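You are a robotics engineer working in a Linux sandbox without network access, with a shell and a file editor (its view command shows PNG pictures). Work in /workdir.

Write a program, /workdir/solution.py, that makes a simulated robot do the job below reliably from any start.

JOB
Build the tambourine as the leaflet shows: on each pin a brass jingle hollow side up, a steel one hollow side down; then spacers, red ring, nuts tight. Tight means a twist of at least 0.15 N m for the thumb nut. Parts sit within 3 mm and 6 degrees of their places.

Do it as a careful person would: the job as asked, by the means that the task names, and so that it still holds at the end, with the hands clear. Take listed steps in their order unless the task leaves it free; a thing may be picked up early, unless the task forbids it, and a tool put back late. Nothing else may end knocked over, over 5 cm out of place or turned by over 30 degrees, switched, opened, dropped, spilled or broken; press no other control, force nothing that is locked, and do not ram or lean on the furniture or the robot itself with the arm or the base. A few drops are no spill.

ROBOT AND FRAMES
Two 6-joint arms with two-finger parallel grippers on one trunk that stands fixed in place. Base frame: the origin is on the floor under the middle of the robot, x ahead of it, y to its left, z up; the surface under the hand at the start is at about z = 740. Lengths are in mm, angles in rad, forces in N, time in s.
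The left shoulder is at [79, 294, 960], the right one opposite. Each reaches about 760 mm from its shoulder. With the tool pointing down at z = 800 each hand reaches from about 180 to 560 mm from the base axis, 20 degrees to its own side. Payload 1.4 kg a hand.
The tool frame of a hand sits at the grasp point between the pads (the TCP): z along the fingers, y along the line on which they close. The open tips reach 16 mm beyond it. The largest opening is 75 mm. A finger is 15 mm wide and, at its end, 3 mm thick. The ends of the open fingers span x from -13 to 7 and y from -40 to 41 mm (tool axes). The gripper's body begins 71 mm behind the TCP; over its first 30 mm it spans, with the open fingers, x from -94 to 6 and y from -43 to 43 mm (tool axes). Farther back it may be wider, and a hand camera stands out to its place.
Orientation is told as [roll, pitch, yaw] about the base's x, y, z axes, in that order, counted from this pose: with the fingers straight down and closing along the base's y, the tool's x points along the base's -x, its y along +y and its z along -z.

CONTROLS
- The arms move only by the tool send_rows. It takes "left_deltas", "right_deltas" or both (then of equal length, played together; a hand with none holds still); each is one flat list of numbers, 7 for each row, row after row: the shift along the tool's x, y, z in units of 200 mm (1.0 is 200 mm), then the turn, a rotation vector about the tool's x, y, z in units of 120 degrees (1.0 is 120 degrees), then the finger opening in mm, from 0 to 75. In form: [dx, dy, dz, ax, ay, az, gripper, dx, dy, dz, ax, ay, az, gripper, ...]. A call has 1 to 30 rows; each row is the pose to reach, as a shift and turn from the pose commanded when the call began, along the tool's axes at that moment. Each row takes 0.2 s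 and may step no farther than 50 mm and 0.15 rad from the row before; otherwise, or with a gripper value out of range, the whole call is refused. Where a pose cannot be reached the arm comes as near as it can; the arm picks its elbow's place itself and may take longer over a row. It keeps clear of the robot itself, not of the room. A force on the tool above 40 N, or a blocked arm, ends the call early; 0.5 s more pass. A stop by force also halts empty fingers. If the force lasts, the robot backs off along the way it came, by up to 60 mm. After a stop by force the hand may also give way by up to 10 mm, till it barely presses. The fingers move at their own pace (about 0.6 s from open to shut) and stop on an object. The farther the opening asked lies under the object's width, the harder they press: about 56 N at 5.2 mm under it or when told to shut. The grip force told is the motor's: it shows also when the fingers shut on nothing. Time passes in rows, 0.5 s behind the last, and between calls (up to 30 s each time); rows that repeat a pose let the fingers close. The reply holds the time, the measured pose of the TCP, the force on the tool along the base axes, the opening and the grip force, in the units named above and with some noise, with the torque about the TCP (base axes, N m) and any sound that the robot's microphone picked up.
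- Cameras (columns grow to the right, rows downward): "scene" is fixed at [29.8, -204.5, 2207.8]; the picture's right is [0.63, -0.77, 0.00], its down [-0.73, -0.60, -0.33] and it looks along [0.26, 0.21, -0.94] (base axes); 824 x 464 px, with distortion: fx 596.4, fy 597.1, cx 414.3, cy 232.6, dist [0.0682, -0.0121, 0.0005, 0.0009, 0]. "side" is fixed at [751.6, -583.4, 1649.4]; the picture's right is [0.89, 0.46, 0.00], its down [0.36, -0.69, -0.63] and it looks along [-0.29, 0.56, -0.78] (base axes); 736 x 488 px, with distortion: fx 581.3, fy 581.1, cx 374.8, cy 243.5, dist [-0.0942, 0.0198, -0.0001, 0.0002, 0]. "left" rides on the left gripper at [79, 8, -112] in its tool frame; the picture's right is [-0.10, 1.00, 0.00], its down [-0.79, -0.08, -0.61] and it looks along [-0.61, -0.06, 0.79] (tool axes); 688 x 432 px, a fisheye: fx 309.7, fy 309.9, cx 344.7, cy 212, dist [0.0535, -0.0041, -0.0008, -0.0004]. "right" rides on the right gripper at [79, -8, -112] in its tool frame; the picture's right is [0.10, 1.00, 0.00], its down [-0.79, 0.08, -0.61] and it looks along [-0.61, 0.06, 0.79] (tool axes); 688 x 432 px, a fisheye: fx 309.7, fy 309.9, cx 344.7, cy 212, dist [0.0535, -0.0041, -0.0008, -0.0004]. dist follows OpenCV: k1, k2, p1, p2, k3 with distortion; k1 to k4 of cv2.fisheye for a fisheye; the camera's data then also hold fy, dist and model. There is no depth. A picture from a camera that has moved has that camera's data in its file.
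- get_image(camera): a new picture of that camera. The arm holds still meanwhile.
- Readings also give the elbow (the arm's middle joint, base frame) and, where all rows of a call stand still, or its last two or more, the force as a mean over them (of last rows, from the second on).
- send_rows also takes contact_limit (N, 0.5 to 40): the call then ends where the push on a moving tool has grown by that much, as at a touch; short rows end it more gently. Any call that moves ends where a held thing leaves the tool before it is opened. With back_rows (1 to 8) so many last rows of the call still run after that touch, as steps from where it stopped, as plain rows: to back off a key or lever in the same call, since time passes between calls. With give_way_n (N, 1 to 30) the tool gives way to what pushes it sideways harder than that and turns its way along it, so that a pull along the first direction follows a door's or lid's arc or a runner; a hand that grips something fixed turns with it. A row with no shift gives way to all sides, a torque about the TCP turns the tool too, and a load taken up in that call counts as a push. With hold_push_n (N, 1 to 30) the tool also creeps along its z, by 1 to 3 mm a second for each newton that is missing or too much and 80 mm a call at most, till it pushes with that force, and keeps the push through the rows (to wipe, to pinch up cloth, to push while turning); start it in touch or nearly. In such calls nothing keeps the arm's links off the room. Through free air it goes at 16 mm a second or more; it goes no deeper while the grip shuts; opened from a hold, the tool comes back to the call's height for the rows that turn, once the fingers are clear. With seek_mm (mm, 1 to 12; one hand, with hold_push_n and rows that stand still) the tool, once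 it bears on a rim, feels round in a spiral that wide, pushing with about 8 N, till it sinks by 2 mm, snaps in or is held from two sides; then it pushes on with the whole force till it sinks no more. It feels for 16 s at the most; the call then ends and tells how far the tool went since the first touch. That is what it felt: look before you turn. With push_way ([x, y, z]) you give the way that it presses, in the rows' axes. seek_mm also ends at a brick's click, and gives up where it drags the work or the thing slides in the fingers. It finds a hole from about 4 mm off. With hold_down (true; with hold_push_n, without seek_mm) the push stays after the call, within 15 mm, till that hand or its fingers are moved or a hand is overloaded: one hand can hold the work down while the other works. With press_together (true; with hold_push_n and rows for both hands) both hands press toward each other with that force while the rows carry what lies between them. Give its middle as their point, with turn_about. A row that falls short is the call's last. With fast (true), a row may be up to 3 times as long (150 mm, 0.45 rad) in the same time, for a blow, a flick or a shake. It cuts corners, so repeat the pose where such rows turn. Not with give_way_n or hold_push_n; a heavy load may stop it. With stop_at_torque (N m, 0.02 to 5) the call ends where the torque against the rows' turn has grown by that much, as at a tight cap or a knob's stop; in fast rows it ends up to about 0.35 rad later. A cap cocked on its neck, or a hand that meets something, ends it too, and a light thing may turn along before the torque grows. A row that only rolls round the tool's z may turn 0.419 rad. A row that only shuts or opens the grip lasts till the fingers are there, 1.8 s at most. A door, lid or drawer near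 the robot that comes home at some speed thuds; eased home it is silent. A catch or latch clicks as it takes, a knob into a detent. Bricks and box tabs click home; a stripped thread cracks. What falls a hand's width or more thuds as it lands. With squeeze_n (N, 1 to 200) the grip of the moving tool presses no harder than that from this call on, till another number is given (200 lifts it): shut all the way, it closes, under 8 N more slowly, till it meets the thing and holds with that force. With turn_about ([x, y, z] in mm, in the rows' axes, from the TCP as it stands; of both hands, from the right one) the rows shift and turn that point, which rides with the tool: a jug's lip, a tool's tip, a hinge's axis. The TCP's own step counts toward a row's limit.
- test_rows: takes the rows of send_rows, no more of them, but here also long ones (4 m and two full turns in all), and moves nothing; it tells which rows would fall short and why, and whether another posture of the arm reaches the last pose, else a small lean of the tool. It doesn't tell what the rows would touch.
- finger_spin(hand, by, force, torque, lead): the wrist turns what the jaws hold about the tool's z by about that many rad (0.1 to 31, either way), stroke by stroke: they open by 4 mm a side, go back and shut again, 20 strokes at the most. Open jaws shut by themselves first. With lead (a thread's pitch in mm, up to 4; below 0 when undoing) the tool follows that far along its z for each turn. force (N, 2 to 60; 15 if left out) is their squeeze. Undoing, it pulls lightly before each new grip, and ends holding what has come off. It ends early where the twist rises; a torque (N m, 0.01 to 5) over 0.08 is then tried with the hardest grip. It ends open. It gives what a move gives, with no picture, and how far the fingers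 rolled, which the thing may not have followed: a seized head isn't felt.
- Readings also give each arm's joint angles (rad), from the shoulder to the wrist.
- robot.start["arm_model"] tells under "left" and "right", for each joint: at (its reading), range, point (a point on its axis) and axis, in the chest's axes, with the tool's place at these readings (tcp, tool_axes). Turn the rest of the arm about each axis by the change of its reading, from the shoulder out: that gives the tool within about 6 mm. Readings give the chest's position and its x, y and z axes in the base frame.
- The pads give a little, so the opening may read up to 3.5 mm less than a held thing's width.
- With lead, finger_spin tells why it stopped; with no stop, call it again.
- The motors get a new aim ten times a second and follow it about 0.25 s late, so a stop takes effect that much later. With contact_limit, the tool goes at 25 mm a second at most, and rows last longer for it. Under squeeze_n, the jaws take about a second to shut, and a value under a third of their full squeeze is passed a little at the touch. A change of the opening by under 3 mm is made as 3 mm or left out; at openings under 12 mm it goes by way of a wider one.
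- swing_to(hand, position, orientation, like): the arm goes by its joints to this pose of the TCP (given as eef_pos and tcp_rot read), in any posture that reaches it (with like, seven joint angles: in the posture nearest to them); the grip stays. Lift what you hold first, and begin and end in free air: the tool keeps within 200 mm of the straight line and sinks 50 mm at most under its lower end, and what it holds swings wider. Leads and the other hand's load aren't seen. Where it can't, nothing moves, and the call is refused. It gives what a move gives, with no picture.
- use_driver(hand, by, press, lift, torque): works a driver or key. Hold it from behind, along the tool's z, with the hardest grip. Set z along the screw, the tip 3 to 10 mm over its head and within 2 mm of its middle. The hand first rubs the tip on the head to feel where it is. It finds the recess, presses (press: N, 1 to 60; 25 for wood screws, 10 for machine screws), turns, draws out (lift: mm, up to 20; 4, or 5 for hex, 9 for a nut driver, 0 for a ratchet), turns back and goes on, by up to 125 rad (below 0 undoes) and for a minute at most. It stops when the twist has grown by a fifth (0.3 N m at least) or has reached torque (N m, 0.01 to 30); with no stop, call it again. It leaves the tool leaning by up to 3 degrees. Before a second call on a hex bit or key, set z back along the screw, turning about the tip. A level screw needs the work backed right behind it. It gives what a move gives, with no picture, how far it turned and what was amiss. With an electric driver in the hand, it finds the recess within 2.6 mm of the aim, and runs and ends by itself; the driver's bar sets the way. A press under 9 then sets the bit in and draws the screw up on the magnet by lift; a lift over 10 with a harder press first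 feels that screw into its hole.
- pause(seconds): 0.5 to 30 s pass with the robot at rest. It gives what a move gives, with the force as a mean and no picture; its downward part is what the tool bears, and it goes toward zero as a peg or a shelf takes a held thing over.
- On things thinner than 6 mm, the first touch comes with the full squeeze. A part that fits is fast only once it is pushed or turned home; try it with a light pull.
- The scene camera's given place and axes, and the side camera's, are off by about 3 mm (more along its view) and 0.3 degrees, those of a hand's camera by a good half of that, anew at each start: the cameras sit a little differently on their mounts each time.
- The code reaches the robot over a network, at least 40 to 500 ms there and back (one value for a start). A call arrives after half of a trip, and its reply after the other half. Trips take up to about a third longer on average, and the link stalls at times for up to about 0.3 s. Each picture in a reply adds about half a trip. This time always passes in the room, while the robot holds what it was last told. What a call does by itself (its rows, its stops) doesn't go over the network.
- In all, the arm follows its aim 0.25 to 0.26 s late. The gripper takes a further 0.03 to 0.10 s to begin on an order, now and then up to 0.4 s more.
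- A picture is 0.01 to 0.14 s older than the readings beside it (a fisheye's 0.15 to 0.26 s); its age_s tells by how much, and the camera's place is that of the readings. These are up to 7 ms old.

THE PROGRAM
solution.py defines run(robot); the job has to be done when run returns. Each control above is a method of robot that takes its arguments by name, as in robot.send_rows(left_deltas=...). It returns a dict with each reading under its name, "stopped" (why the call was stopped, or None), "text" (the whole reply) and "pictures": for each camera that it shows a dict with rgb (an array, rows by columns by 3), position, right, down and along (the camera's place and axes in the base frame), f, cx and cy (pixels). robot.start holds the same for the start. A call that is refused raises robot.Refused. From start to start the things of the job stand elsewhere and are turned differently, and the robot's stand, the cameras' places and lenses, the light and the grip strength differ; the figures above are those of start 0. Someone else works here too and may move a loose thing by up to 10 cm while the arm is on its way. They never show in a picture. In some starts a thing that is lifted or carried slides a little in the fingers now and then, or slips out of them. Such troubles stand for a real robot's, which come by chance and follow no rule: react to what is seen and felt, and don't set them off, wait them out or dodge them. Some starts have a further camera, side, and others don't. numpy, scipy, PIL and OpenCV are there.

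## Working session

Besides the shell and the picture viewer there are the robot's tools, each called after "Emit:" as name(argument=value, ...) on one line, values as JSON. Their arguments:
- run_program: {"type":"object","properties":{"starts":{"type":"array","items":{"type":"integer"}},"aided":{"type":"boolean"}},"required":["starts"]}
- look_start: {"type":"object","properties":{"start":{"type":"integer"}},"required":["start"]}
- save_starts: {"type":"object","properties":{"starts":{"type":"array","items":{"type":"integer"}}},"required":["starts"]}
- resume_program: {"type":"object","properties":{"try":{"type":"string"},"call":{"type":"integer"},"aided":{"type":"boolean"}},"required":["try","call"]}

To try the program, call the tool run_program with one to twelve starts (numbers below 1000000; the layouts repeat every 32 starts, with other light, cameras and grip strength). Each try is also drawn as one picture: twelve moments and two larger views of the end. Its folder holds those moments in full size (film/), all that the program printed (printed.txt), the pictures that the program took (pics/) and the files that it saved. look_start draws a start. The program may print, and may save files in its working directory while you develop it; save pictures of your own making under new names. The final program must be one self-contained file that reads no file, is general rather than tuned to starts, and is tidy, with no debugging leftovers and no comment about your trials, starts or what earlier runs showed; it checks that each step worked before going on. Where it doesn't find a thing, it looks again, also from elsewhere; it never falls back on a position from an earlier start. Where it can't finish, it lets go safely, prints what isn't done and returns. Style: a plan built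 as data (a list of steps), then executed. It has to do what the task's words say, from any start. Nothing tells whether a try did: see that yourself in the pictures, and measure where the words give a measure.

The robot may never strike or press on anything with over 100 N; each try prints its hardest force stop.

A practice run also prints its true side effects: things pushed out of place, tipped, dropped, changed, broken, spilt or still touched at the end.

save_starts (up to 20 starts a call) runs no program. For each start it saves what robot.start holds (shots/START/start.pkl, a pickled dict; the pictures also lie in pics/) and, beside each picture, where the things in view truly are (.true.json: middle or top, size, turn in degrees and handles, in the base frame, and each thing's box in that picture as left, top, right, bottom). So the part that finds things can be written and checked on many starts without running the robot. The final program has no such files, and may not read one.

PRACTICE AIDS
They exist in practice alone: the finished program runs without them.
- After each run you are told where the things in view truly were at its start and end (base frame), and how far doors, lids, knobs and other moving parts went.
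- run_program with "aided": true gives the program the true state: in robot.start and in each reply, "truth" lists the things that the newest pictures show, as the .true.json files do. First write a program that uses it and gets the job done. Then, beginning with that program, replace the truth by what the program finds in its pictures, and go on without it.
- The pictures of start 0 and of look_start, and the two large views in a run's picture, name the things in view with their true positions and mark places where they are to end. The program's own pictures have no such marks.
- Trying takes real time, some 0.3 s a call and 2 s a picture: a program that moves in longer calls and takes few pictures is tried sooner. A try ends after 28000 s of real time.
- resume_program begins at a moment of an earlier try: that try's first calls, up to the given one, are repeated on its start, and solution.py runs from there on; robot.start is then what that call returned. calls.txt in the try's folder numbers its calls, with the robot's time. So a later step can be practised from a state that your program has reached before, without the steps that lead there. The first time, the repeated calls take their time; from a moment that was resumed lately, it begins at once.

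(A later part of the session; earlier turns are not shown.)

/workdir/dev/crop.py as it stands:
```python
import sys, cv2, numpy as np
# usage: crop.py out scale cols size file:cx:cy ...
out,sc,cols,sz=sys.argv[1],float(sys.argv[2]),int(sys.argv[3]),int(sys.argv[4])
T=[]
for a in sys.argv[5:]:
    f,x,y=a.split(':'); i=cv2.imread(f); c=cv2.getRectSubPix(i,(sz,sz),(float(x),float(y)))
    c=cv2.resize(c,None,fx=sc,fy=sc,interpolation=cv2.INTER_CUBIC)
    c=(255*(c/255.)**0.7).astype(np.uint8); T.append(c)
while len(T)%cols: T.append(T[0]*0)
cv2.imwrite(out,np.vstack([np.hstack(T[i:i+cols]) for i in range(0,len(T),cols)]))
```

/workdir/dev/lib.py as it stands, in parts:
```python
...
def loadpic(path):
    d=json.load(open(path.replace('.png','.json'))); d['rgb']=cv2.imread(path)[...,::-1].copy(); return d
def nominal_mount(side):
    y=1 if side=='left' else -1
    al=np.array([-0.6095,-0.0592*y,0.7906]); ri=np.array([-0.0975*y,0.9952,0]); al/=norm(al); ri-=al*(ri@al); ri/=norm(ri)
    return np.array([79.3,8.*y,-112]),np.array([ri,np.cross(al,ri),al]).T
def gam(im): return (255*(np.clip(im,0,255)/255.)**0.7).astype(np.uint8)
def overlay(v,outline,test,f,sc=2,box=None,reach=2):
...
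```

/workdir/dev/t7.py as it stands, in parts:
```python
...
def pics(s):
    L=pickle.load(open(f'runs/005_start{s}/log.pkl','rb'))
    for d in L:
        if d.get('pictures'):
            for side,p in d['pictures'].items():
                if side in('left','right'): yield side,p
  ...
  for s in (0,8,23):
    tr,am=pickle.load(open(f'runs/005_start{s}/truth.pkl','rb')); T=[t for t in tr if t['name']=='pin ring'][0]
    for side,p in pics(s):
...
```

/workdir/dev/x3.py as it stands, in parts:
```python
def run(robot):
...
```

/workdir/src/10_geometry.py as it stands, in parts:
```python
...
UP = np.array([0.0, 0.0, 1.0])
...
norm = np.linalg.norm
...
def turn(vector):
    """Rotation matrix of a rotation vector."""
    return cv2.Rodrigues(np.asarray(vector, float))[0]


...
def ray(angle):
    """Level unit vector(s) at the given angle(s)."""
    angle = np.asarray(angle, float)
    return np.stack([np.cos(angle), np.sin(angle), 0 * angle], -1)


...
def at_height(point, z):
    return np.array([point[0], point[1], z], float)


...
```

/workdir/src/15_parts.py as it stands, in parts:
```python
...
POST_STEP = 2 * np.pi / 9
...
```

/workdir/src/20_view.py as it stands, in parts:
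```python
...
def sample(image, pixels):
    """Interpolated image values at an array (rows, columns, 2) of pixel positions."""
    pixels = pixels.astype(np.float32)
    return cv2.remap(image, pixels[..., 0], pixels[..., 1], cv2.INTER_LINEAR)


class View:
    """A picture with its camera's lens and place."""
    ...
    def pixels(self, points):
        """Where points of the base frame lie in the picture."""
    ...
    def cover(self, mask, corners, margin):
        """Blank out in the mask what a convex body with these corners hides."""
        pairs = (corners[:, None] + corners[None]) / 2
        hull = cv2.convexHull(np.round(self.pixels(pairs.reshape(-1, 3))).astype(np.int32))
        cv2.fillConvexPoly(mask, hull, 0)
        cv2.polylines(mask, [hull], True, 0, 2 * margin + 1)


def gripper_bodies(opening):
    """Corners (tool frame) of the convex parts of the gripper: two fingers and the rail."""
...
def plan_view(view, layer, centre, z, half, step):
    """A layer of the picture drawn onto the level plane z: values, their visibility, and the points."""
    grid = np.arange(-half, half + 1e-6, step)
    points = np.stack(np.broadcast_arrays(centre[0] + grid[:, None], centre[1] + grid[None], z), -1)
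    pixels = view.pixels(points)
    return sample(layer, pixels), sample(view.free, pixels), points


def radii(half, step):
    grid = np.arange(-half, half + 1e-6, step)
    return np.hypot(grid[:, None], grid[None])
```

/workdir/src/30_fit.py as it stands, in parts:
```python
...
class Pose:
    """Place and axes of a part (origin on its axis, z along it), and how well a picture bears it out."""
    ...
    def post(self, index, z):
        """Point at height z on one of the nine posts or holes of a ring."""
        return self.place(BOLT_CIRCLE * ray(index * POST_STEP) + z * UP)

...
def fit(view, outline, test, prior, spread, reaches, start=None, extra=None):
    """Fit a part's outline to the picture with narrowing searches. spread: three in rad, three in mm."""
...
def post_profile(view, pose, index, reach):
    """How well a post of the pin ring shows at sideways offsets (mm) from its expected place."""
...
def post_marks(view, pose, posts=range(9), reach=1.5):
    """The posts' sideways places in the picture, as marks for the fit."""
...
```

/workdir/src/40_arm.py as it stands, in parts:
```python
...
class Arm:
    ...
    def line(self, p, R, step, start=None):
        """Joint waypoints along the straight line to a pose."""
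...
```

Emit:
run_program(starts=[3], aided=true)

```text
start 3: the program ran to its end; ended at 517 s after 150 calls; force stops 0; side effects: none; picture: runs/012_start3/film.png
truly, at the start (base frame, mm): pin ring middle [638.0, 25.0, 763.0], turned -167.0 degrees; top ring middle [557.0, 334.0, 745.0], turned -94.0 degrees; brass jingle middle [397.0, -148.0, 761.0], turned -92.0 degrees; steel jingle middle [553.0, -153.0, 761.0], turned -92.0 degrees; brass jingle middle [394.0, -226.0, 761.0], turned -92.0 degrees; steel jingle middle [550.0, -231.0, 761.0], turned -92.0 degrees; brass jingle middle [392.0, -304.0, 761.0], turned -92.0 degrees; steel jingle middle [548.0, -309.0, 761.0], turned -92.0 degrees; brass jingle middle [475.0, -151.0, 761.0], turned -92.0 degrees; steel jingle middle [631.0, -155.0, 761.0], turned -92.0 degrees; brass jingle middle [472.0, -229.0, 761.0], turned -92.0 degrees; steel jingle middle [628.0, -233.0, 761.0], turned -92.0 degrees; brass jingle middle [470.0, -307.0, 761.0], turned -92.0 degrees; steel jingle middle [626.0, -311.0, 761.0], turned -92.0 degrees; spacer middle [480.0, 162.0, 748.0], turned -149.0 degrees; spacer middle [483.0, -57.0, 748.0], turned -69.0 degrees
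truly, at the end (base frame, mm): pin ring middle [638.0, 25.0, 763.0], turned -167.0 degrees; top ring middle [557.0, 334.0, 745.0], turned -94.0 degrees; brass jingle middle [397.0, -148.0, 761.0], turned -92.0 degrees; steel jingle middle [553.0, -153.0, 761.0], turned -92.0 degrees; brass jingle middle [394.0, -226.0, 761.0], turned -92.0 degrees; steel jingle middle [550.0, -231.0, 761.0], turned -92.0 degrees; brass jingle middle [392.0, -304.0, 761.0], turned -92.0 degrees; steel jingle middle [548.0, -309.0, 761.0], turned -92.0 degrees; brass jingle middle [475.0, -151.0, 761.0], turned -92.0 degrees; steel jingle middle [631.0, -155.0, 761.0], turned -92.0 degrees; brass jingle middle [472.0, -229.0, 761.0], turned -92.0 degrees; steel jingle middle [628.0, -233.0, 761.0], turned -92.0 degrees; brass jingle middle [470.0, -307.0, 761.0], turned -92.0 degrees; steel jingle middle [626.0, -311.0, 761.0], turned -92.0 degrees; spacer middle [480.0, 162.0, 748.0], turned -149.0 degrees; spacer middle [483.0, -57.0, 748.0], turned -69.0 degrees
```

```bash
cd /workdir; cat $(ls -d runs/* | tail -1)/log.txt
```

```text
(400, -50, 830) n1 mean [-0.41  0.57  1.58] sd [1.29 0.57 1.12] q [ 2. -6.  3.  0.  1. -2.] [1.5 5.9 8.6 3.7 0.9 2.1]
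(400, -50, 830) n3 mean [0.25 0.35 2.15] sd [0.53 0.53 0.46] q [ 2. -5.  0.  1.  2. -1.] [1.  2.4 5.8 4.6 0.8 1.7]
(400, -50, 830) n8 mean [0.09 0.34 1.96] sd [0.41 0.42 0.78] q [ 2. -5.  0.  2.  2. -2.] [1.1 4.4 4.7 4.4 1.8 1.5]
(400, -50, 830) m3 mean [-1.29  0.3   0.22] sd [1.12 0.94 1.55] q [ 2. -4.  7. -1.  2. -2.] [1.9 5.5 7.2 4.9 1.5 2.6]
(400, -50, 830) big4 mean [-0.67  0.3   1.49] sd [0.77 0.38 1.  ] q [ 2. -5.  3.  1.  3. -2.] [0.7 4.4 5.9 4.7 1.7 1.2]
(400, -50, 830) dith mean [-2.06 -0.31 -3.36] sd [1.13 0.51 1.79] q [-0.  6.  4. -0.  1. -0.] [1.2 4.7 6.  2.5 0.9 1.4]
real 119.9960606098175
(420, 100, 830) n1 mean [ 0.89 -0.16  3.07] sd [0.69 1.42 1.35] q [ 1. -5. -2.  2.  3. -1.] [3.1 5.8 8.8 6.5 2.4 2.8]
(420, 100, 830) n3 mean [0.17 0.5  2.79] sd [1.04 0.72 1.13] q [ 2. -9.  6. -4.  3.  1.] [1.3 1.9 6.  4.9 1.6 2.5]
(420, 100, 830) n8 mean [-0.13  0.72  2.42] sd [0.35 0.41 0.95] q [ 2. -8.  6. -3.  3. -2.] [0.9 2.7 3.2 3.2 1.8 1.7]
(420, 100, 830) m3 mean [-1.46 -0.33  0.38] sd [0.78 0.76 1.5 ] q [-0. -3.  2.  5.  0. -4.] [1.6 2.8 6.9 6.4 2.  2.2]
(420, 100, 830) big4 mean [-0.8  -0.05  0.93] sd [0.66 0.63 1.18] q [ 0. -6.  8. -4.  1. -2.] [1.4 3.2 2.6 3.  2.2 2.8]
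(420, 100, 830) dith mean [-1.43 -0.44 -2.97] sd [1.56 0.82 2.93] q [-1.  4.  2.  1. -0. -2.] [1.6 4.1 8.9 5.2 2.  1.4]
real 111.53070521354675
(330, -250, 830) n1 mean [-1.29  1.27 -2.06] sd [0.92 0.67 0.96] q [ 6.  5.  5. -5.  3.  2.] [3.5 4.1 4.3 6.4 2.8 3.1]
(330, -250, 830) n3 mean [-0.44  0.5  -2.21] sd [0.74 0.44 0.54] q [ 3. 10.  1. -6.  2. -1.] [2.4 1.7 2.4 3.7 3.  2.4]
(330, -250, 830) n8 mean [-1.59  0.48 -2.67] sd [0.57 0.67 0.6 ] q [ 3.  8.  4. -4.  2. -1.] [2.8 2.5 2.2 3.2 1.7 2.9]
(330, -250, 830) m3 mean [-3.54  0.44 -3.53] sd [1.16 0.61 1.11] q [ 2.  7.  6.  2.  1. -2.] [3.4 6.7 4.  7.3 3.1 2.3]
(330, -250, 830) big4 mean [-1.81  0.29 -2.42] sd [0.53 0.54 0.51] q [ 3.  5.  6. -5.  3. -1.] [2.9 3.3 3.8 4.6 2.6 3.7]
(330, -250, 830) dith mean [-0.78  0.28 -1.3 ] sd [0.77 0.18 0.96] q [ 3.  4.  2. -3.  3. -0.] [1.2 4.1 2.5 2.  1.3 2. ]
real 84.38011264801025
```

View /workdir/dev/m1.png

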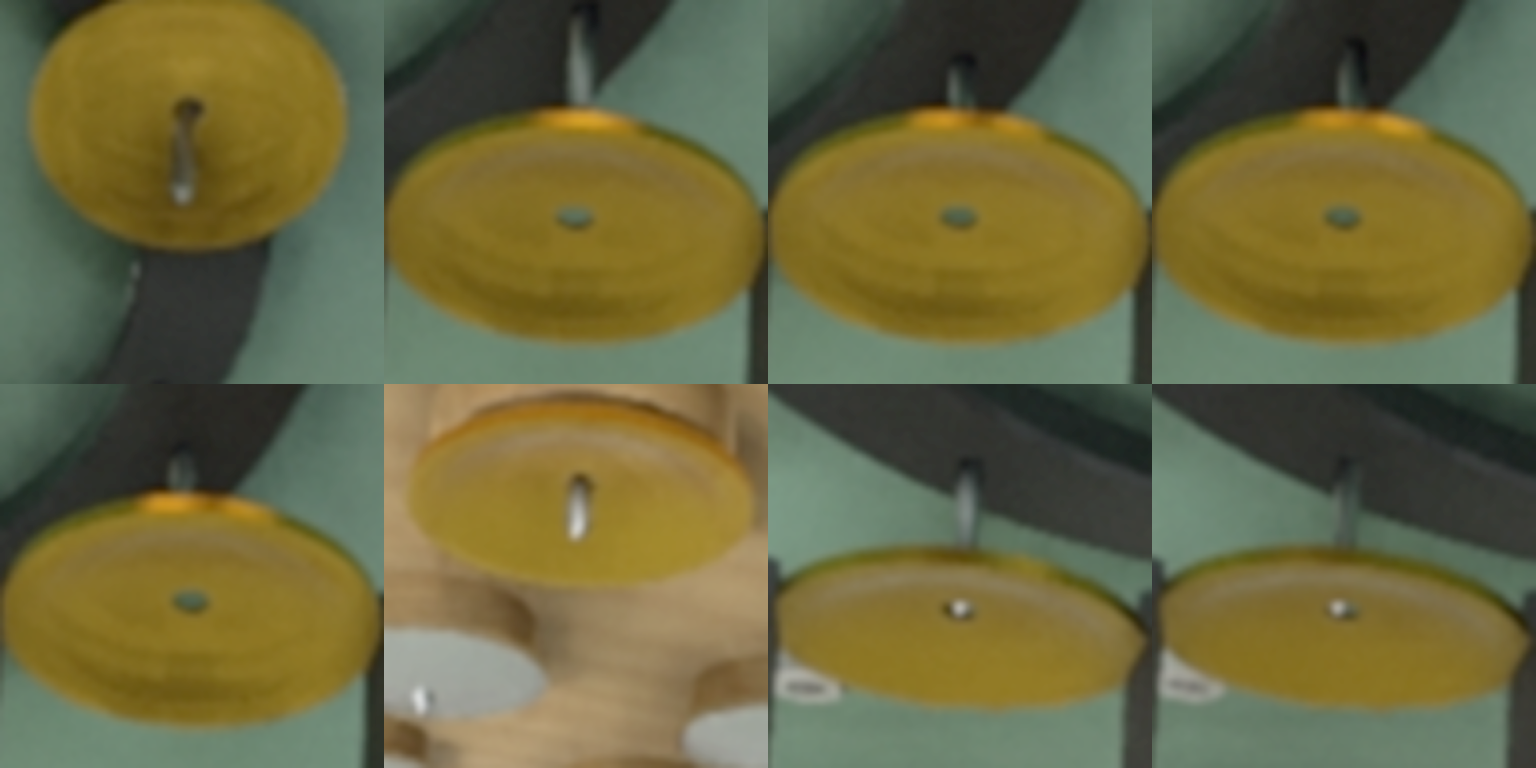

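```bash
cd /workdir; for d in runs/00[5-9]* runs/01*; do echo $d $(stat -c '%y' $d/pics/000_scene.png | cut -c12-19) $(stat -c '%y' $d/calls.txt | cut -c12-19) $(tail -1 $d/calls.txt) $(ls $d/pics/*.png | wc -l); done; stat -c '%y %n' runs/011_start0/pics/*right.png | cut -c12-21,36- | sed -n '2p;20p;40p;80p;140p'; uptime
```

```text
runs/005_start0 00:00:00 00:00:00 89 87.4 s get_image 45
runs/005_start23 00:00:00 00:00:00 89 113.4 s get_image 45
runs/005_start8 00:00:00 00:00:00 89 96.2 s get_image 45
runs/006_start0 00:00:00 00:00:00 196 137.7 s get_image 96
runs/006_start8 00:00:00 00:00:00 196 157.7 s get_image 96
runs/007_start12 00:00:00 00:00:00 24 25.8 s send_rows 4
runs/007_start3 00:00:00 00:00:00 24 32.4 s send_rows 4
runs/008_start12 00:00:00 00:00:00 643 689.5 s send_rows 4
runs/008_start3 00:00:00 00:00:00 643 878.3 s send_rows 4
runs/009_start3 00:00:00 00:00:00 74 333.9 s pause 4
runs/010_start0 00:00:00 00:00:00 170 297.9 s get_image 55
runs/011_start0 00:00:00 00:00:00 557 791.1 s get_image 149
runs/012_start3 00:00:00 00:00:00 150 517.1 s send_rows 4
00:00:00.0 runs/011_start0/pics/007_right.png
00:00:00.0 runs/011_start0/pics/085_right.png
00:00:00.0 runs/011_start0/pics/162_right.png
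00:00:00.0 runs/011_start0/pics/339_right.png
00:00:00.0 runs/011_start0/pics/578_right.png
 22:40:35 up  1:21,  0 users,  load average: 0.08, 0.04, 0.01
```

```bash
cd /workdir; python - <<'EOF'
import glob,subprocess
F=sorted(glob.glob('runs/011_start0/pics/*right.png'))[1:]; i=0; cur=''; S=[]
for l in open('runs/011_start0/log.txt'):
    t=l.split()
    if t[0]=='==': cur=t[1]+t[2]
    if t[0] in('cal','board','hover','seen','RESULT'):
        if t[0]=='seen' and cur in('brass3','brass4','brass5'): S.append(F[i]); print(cur,F[i][-13:],l.strip())
        i+=1
subprocess.run(['python','dev/crop.py','dev/m1.png','5','5','62']+[f+':345:168' for f in S])
EOF
```

```text
brass3 237_right.png seen [0.08 0.22 0.17] [-0.18  0.47 52.58]
brass3 254_right.png seen [0.89 0.38 0.59] [-0.29  0.16 52.53]
brass3 268_right.png seen [-1.19  0.02  0.85] [-0.7   0.56 52.83]
brass3 285_right.png seen [2.56 0.44 0.59] [-0.55  0.19 52.82]
brass3 317_right.png seen [-0.02  0.66  0.4 ] [-0.67  0.27 53.02]
brass4 349_right.png seen [-2.15 -0.13 -0.68] [ 0.68  1.33 27.2 ]
brass4 368_right.png seen [1.36 0.23 1.51] [ 1.26  0.71 27.24]
brass4 378_right.png seen [-2.99 -0.37 -0.31] [ 0.57  1.23 27.18]
brass4 414_right.png seen [ 2.21  0.49 -0.18] [ 1.7  -0.81 27.07]
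brass4 446_right.png seen [-3.68  0.62 -0.65] [ 0.41  0.47 27.04]
brass5 490_right.png seen [-0.8   0.76 -0.54] [-0.63  2.83 21.42]
brass5 513_right.png seen [ 0.81  0.7  -0.49] [-0.65  2.29 21.19]
brass5 535_right.png seen [-1.23  0.53 -0.51] [-1.35  2.91 21.1 ]
brass5 562_right.png seen [1.82 1.88 0.14] [-0.84  2.15 21.11]
brass5 592_right.png seen [-3.09  0.61 -1.83] [-2.12  3.16 20.91]
```

View /workdir/dev/m1.png

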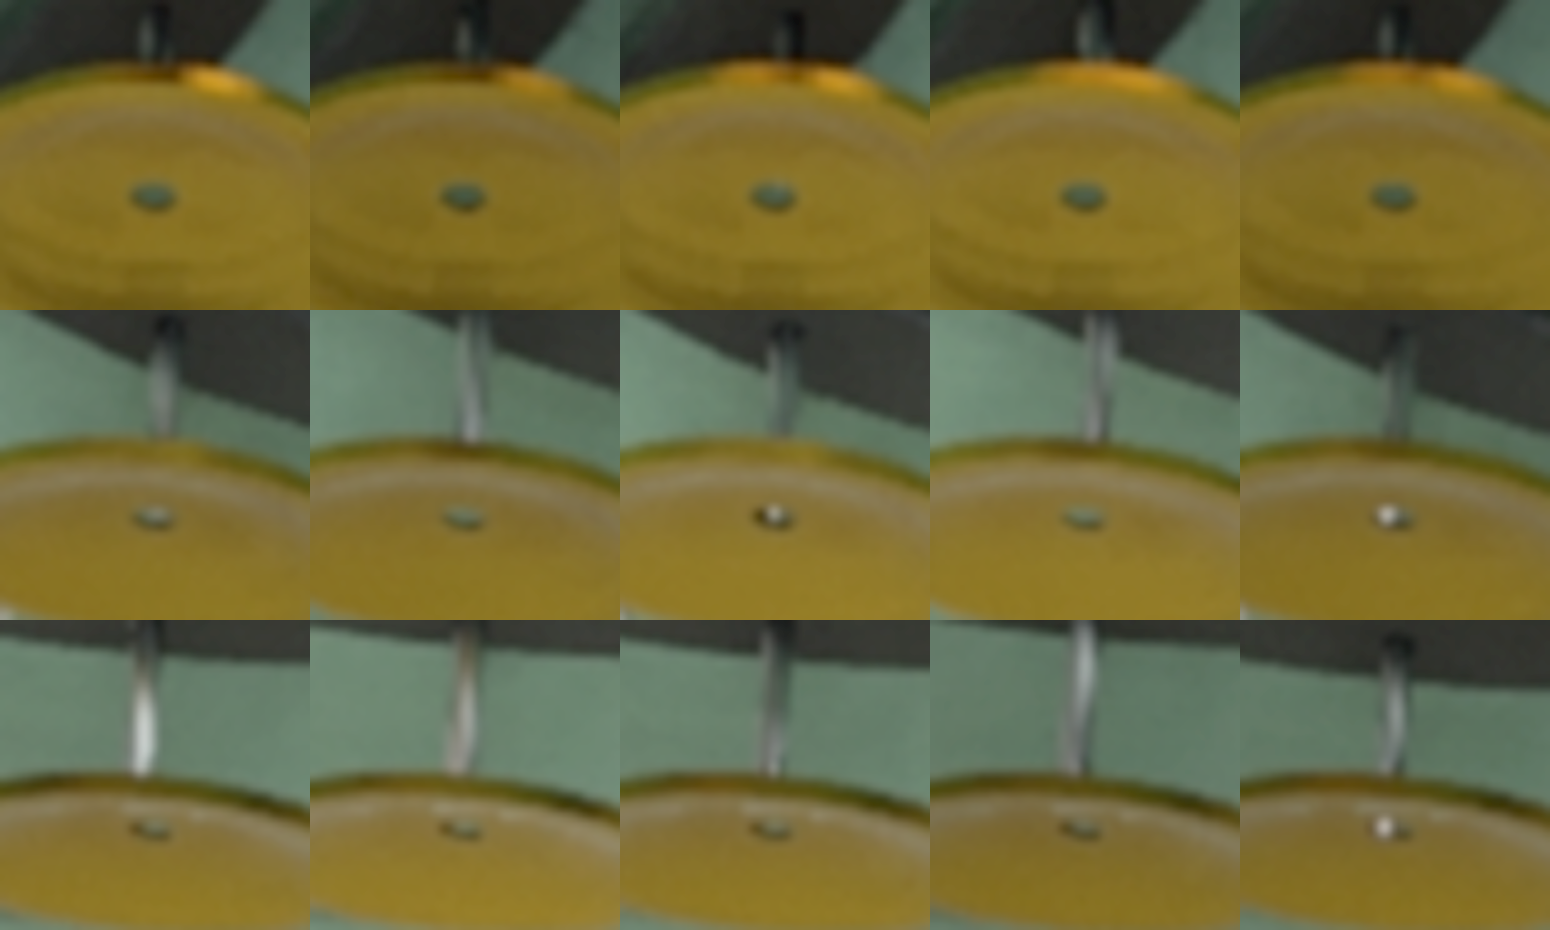

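```bash
cd /workdir; ls runs/011_start0/pics | head -12 | tr '\n' ' '; cat >> dev/lib.py <<'EOF'
def rough_ring(v,near,reach):
    m,fr,P=plan_view(v,np.clip(1-np.abs(v.matness)/0.6,0,1)*2-.4,near,748,120+reach,2.)
    g=radii(120,2.); K=((g>76)&(g<98))*1.; K-=((g>55)&(g<120)&(K==0))*.3
    S=cv2.filter2D(m*fr,-1,K)[60:-60,60:-60]; return P[60:-60,60:-60][np.unravel_index(S.argmax(),S.shape)]
def dot(im,v,P,sc,col=(0,0,255),r=2):
    for u in np.atleast_2d(v.pixels(np.array(P))): cv2.circle(im,tuple(np.round((u+.5)*sc-.5).astype(int).tolist()),r,col,-1)
def handview(path,op):
    side='left' if 'left' in path else 'right'; v=View(loadpic(path)); mp,mR=nominal_mount(side); R=v.R@mR.T; p=v.p-R@mp; v.tool=p,R
    for b in gripper_bodies(op): v.cover(v.free,b@R.T+p,5)
    return v
EOF
cat > dev/t11.py <<'EOF'
import sys; sys.path.insert(0,'dev')
from lib import *
out=[]
for f in ('237','378','592'):
    v=handview(f'runs/011_start0/pics/{f}_right.png',44); p,R=v.tool
    pr=Pose([392,98,738],turn([-.025,.025,0])@turn(UP*np.radians(-120+90+2))); sp=[.06,.06,.06,20,20,20]
    ft=fit(v,ring_outline,black_on_mat,pr,sp,(22,14,8,4,3))
    ft=fit(v,ring_outline,black_on_mat,pr,sp,(2,2),start=ft,extra=lambda v,p:post_marks(v,p,reach=5))
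    ft=fit(v,ring_outline,black_on_mat,pr,sp,(2,),start=ft,extra=post_marks); print(ft.share,ft.count,ft.t)
    im=overlay(v,ring_outline,black_on_mat,ft,3)
    for k in range(9): dot(im,v,[ft.post(k,10),ft.post(k,47 if k%3==0 else 33)],3,(0,128,255))
    c=v.pixels(ft.t+20*UP)*3; out.append(cv2.getRectSubPix(im,(1500,520),tuple(c.tolist())))
cv2.imwrite('dev/m1.png',np.vstack(out))
EOF
python dev/t11.py
```

```text
000_left.json 000_left.png 000_right.json 000_right.png 000_scene.json 000_scene.png 000_side.json 000_side.png 004_scene.json 004_scene.png 007_right.json 007_right.png 0.6444444444444445 87 [406.05 107.46 743.75]
0.7966101694915254 94 [401.37  99.59 741.56]
0.8211382113821138 101 [406.04 103.01 742.77]
```

View /workdir/dev/m1.png

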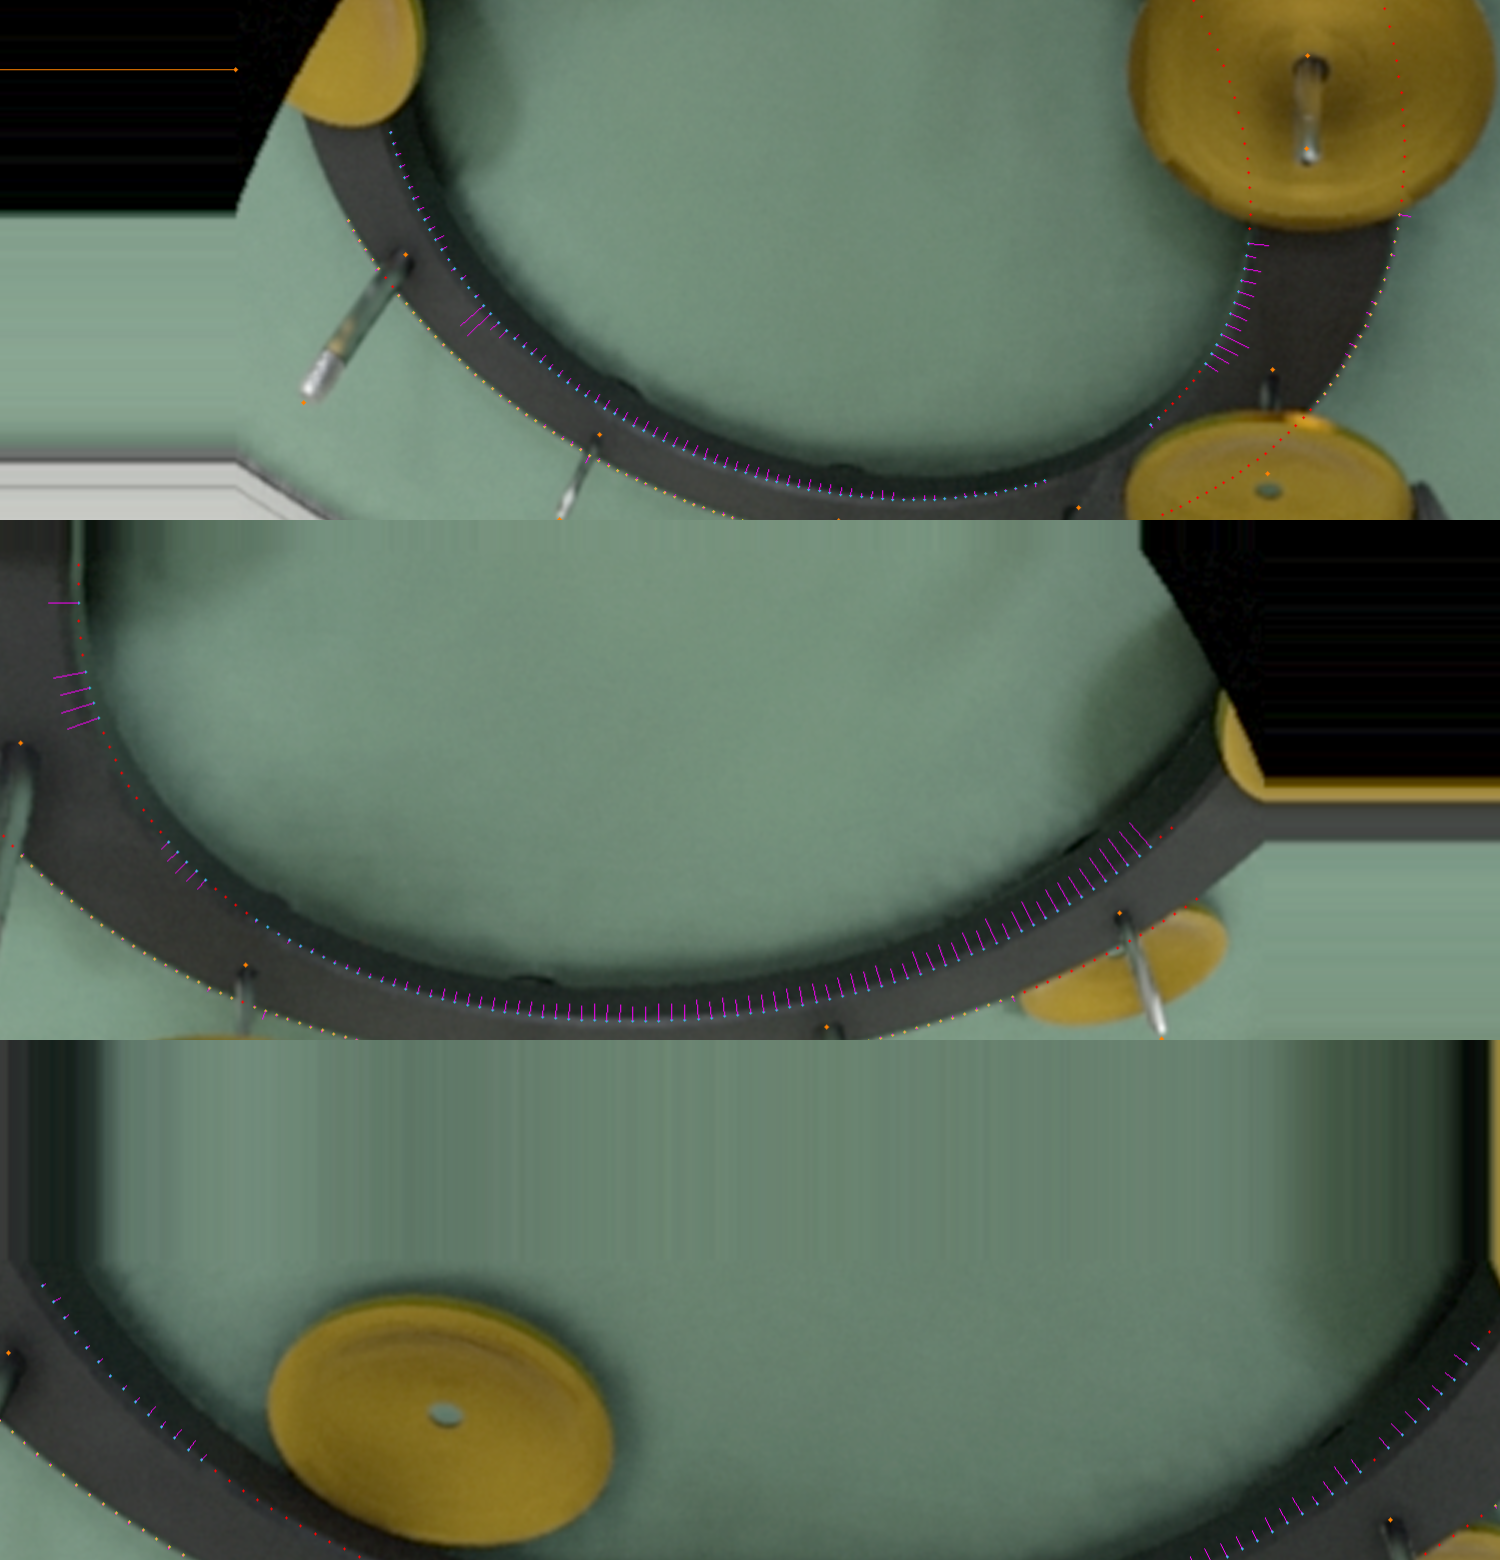

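```bash
cd /workdir; cat > dev/t12.py <<'EOF'
import sys,time; sys.path.insert(0,'dev')
from t7 import *
acc={}; lat=[]; FITS=[]
for s in (0,8,23):
    tr,am=pickle.load(open(f'runs/005_start{s}/truth.pkl','rb')); T=[t for t in tr if t['name']=='pin ring'][0]
    for side,p in pics(s):
        v=View(p); mp,mR=nominal_mount(side); R=v.R@mR.T; pp=v.p-R@mp
        for b in gripper_bodies(75): v.cover(v.free,b@R.T+pp,5)
        pr=Pose(at_height(rough_ring(v,T['centre'],60),740),turn(UP*np.radians(T['yaw']+90))); sp=[.06,.06,.06,20,20,20]
        f=fit(v,ring_outline,black_on_mat,pr,sp,(22,14,8,4,3))
        if f.share<.8 or f.count<130: continue
        a=np.arange(-9,9.01,.125); S=0*a
        for k in range(9):
            q=post_profile(v,f,k,9)
            if q is None: continue
            c=q[3]@f.R@np.cross(UP,ray(k*POST_STEP)); S+=np.interp(a*c,q[0],q[1])
        f=Pose(f.t,f.R@turn(UP*a[S.argmax()]/87))
        f=fit(v,ring_outline,black_on_mat,pr,sp,(2,2),start=f,extra=post_marks); FITS.append((s,side,p,f))
        for k in range(9):
            q=post_profile(v,f,k,2)
            if q is None: continue
            sd=q[3]; lat.append((k%3==0,sd@f.R@ray(k*POST_STEP),q[0][q[1].argmax()],q[1].max(),k))
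            z=np.arange(54,4,-.125); x=np.arange(-6,6.01,.125); P=f.post(k,0)+z[:,None,None]*f.R[:,2]+x[None,:,None]*sd; uv=v.pixels(P)
            e=v.p-f.post(k,35); al=np.degrees(np.arccos(e@f.R[:,2]/norm(e)))
            if sample(v.free,uv).min()<1 or norm(e)>230: continue
            I=sample(v.image,uv); acc.setdefault((k%3==0,int(np.digitize(al,[35,45,55,65]))),[]).append(I)
pickle.dump(FITS,open('dev/fits.pkl','wb'))
lat=np.array(lat)
for st in (0,1):
    m=(lat[:,0]==st)&(lat[:,3]>4); print(st,m.sum(),np.polyfit(lat[m,1],lat[m,2],1),lat[m,2].std())
T=[]
for k in sorted(acc):
    im=gam(np.mean(acc[k],0)[...,::-1]); im=cv2.resize(im,None,fx=1.6,fy=2)
    for zz in (10,20,30,32,34,36,45,47): cv2.line(im,(0,int((54-zz)*16)),(25,int((54-zz)*16)),(0,0,255)); cv2.putText(im,str(zz),(0,int((54-zz)*16)-2),0,.35,(0,0,255))
    cv2.putText(im,f'{k[1]} n{len(acc[k])}',(50,12),0,.4,(0,0,0)); T.append(im)
cv2.imwrite('dev/m1.png',np.hstack(T))
EOF
python dev/t12.py
```

```text
0 188 [ 0.18 -0.14] 0.4406755187850763
1 176 [-0.03 -0.15] 0.5926411459665638
```

View /workdir/dev/m1.png

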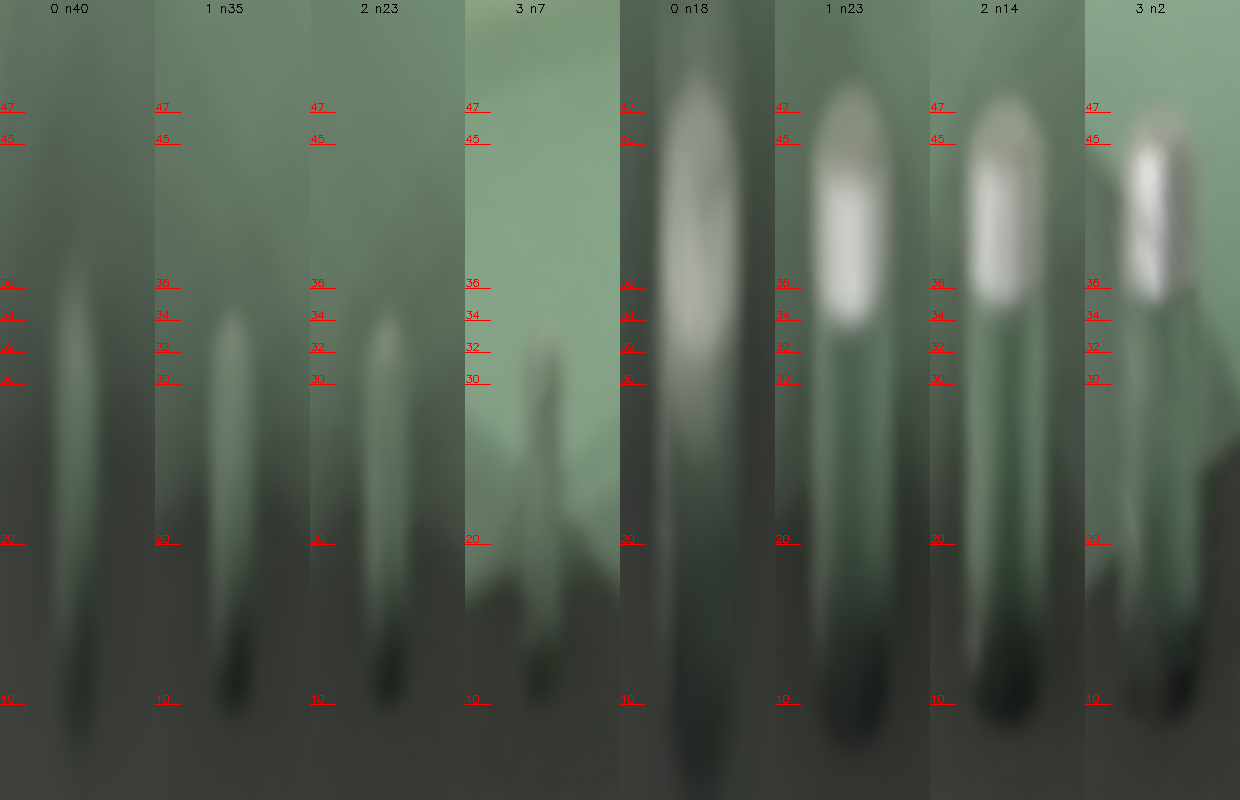

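```bash
cd /workdir; ls; ls src dev runs; wc -l src/*.py dev/*.py
```

```text
__pycache__
build.sh
dev
pics
runs
shots
solution.py
src
start0
dev:
D.pkl
base.py
c1.png
crop.py
e1.py
e2.py
e3.py
e4.py
e5.py
e6.py
fit0.py
fits.pkl
kin.py
lib.py
m1.png
m2.png
mont.py
plot.py
t1.py
t10.py
t11.py
t12.py
t2.py
t3.py
t4.py
t5.py
t6.py
t7.py
t8.py
t9.py
vis0.py
x1.py
x2.py
x3.py
xc.py

runs:
003_start0
004_start1
004_start2
005_start0
005_start23
005_start8
006_start0
006_start8
007_start12
007_start3
008_start12
008_start3
009_start3
010_start0
011_start0
012_start3

src:
10_geometry.py
15_parts.py
20_view.py
30_fit.py
40_arm.py
  101 src/10_geometry.py
   13 src/15_parts.py
   75 src/20_view.py
  174 src/30_fit.py
  164 src/40_arm.py
   32 dev/base.py
   10 dev/crop.py
   25 dev/e1.py
   27 dev/e2.py
   25 dev/e3.py
   28 dev/e4.py
   17 dev/e5.py
   14 dev/e6.py
   63 dev/fit0.py
   35 dev/kin.py
   30 dev/lib.py
   13 dev/mont.py
    9 dev/plot.py
   25 dev/t1.py
   18 dev/t10.py
   13 dev/t11.py
   36 dev/t12.py
   26 dev/t2.py
   47 dev/t3.py
   23 dev/t4.py
   16 dev/t5.py
    8 dev/t6.py
   25 dev/t7.py
   16 dev/t8.py
   11 dev/t9.py
   22 dev/vis0.py
   66 dev/x1.py
   55 dev/x2.py
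   16 dev/x3.py
   28 dev/xc.py
 1306 total
```

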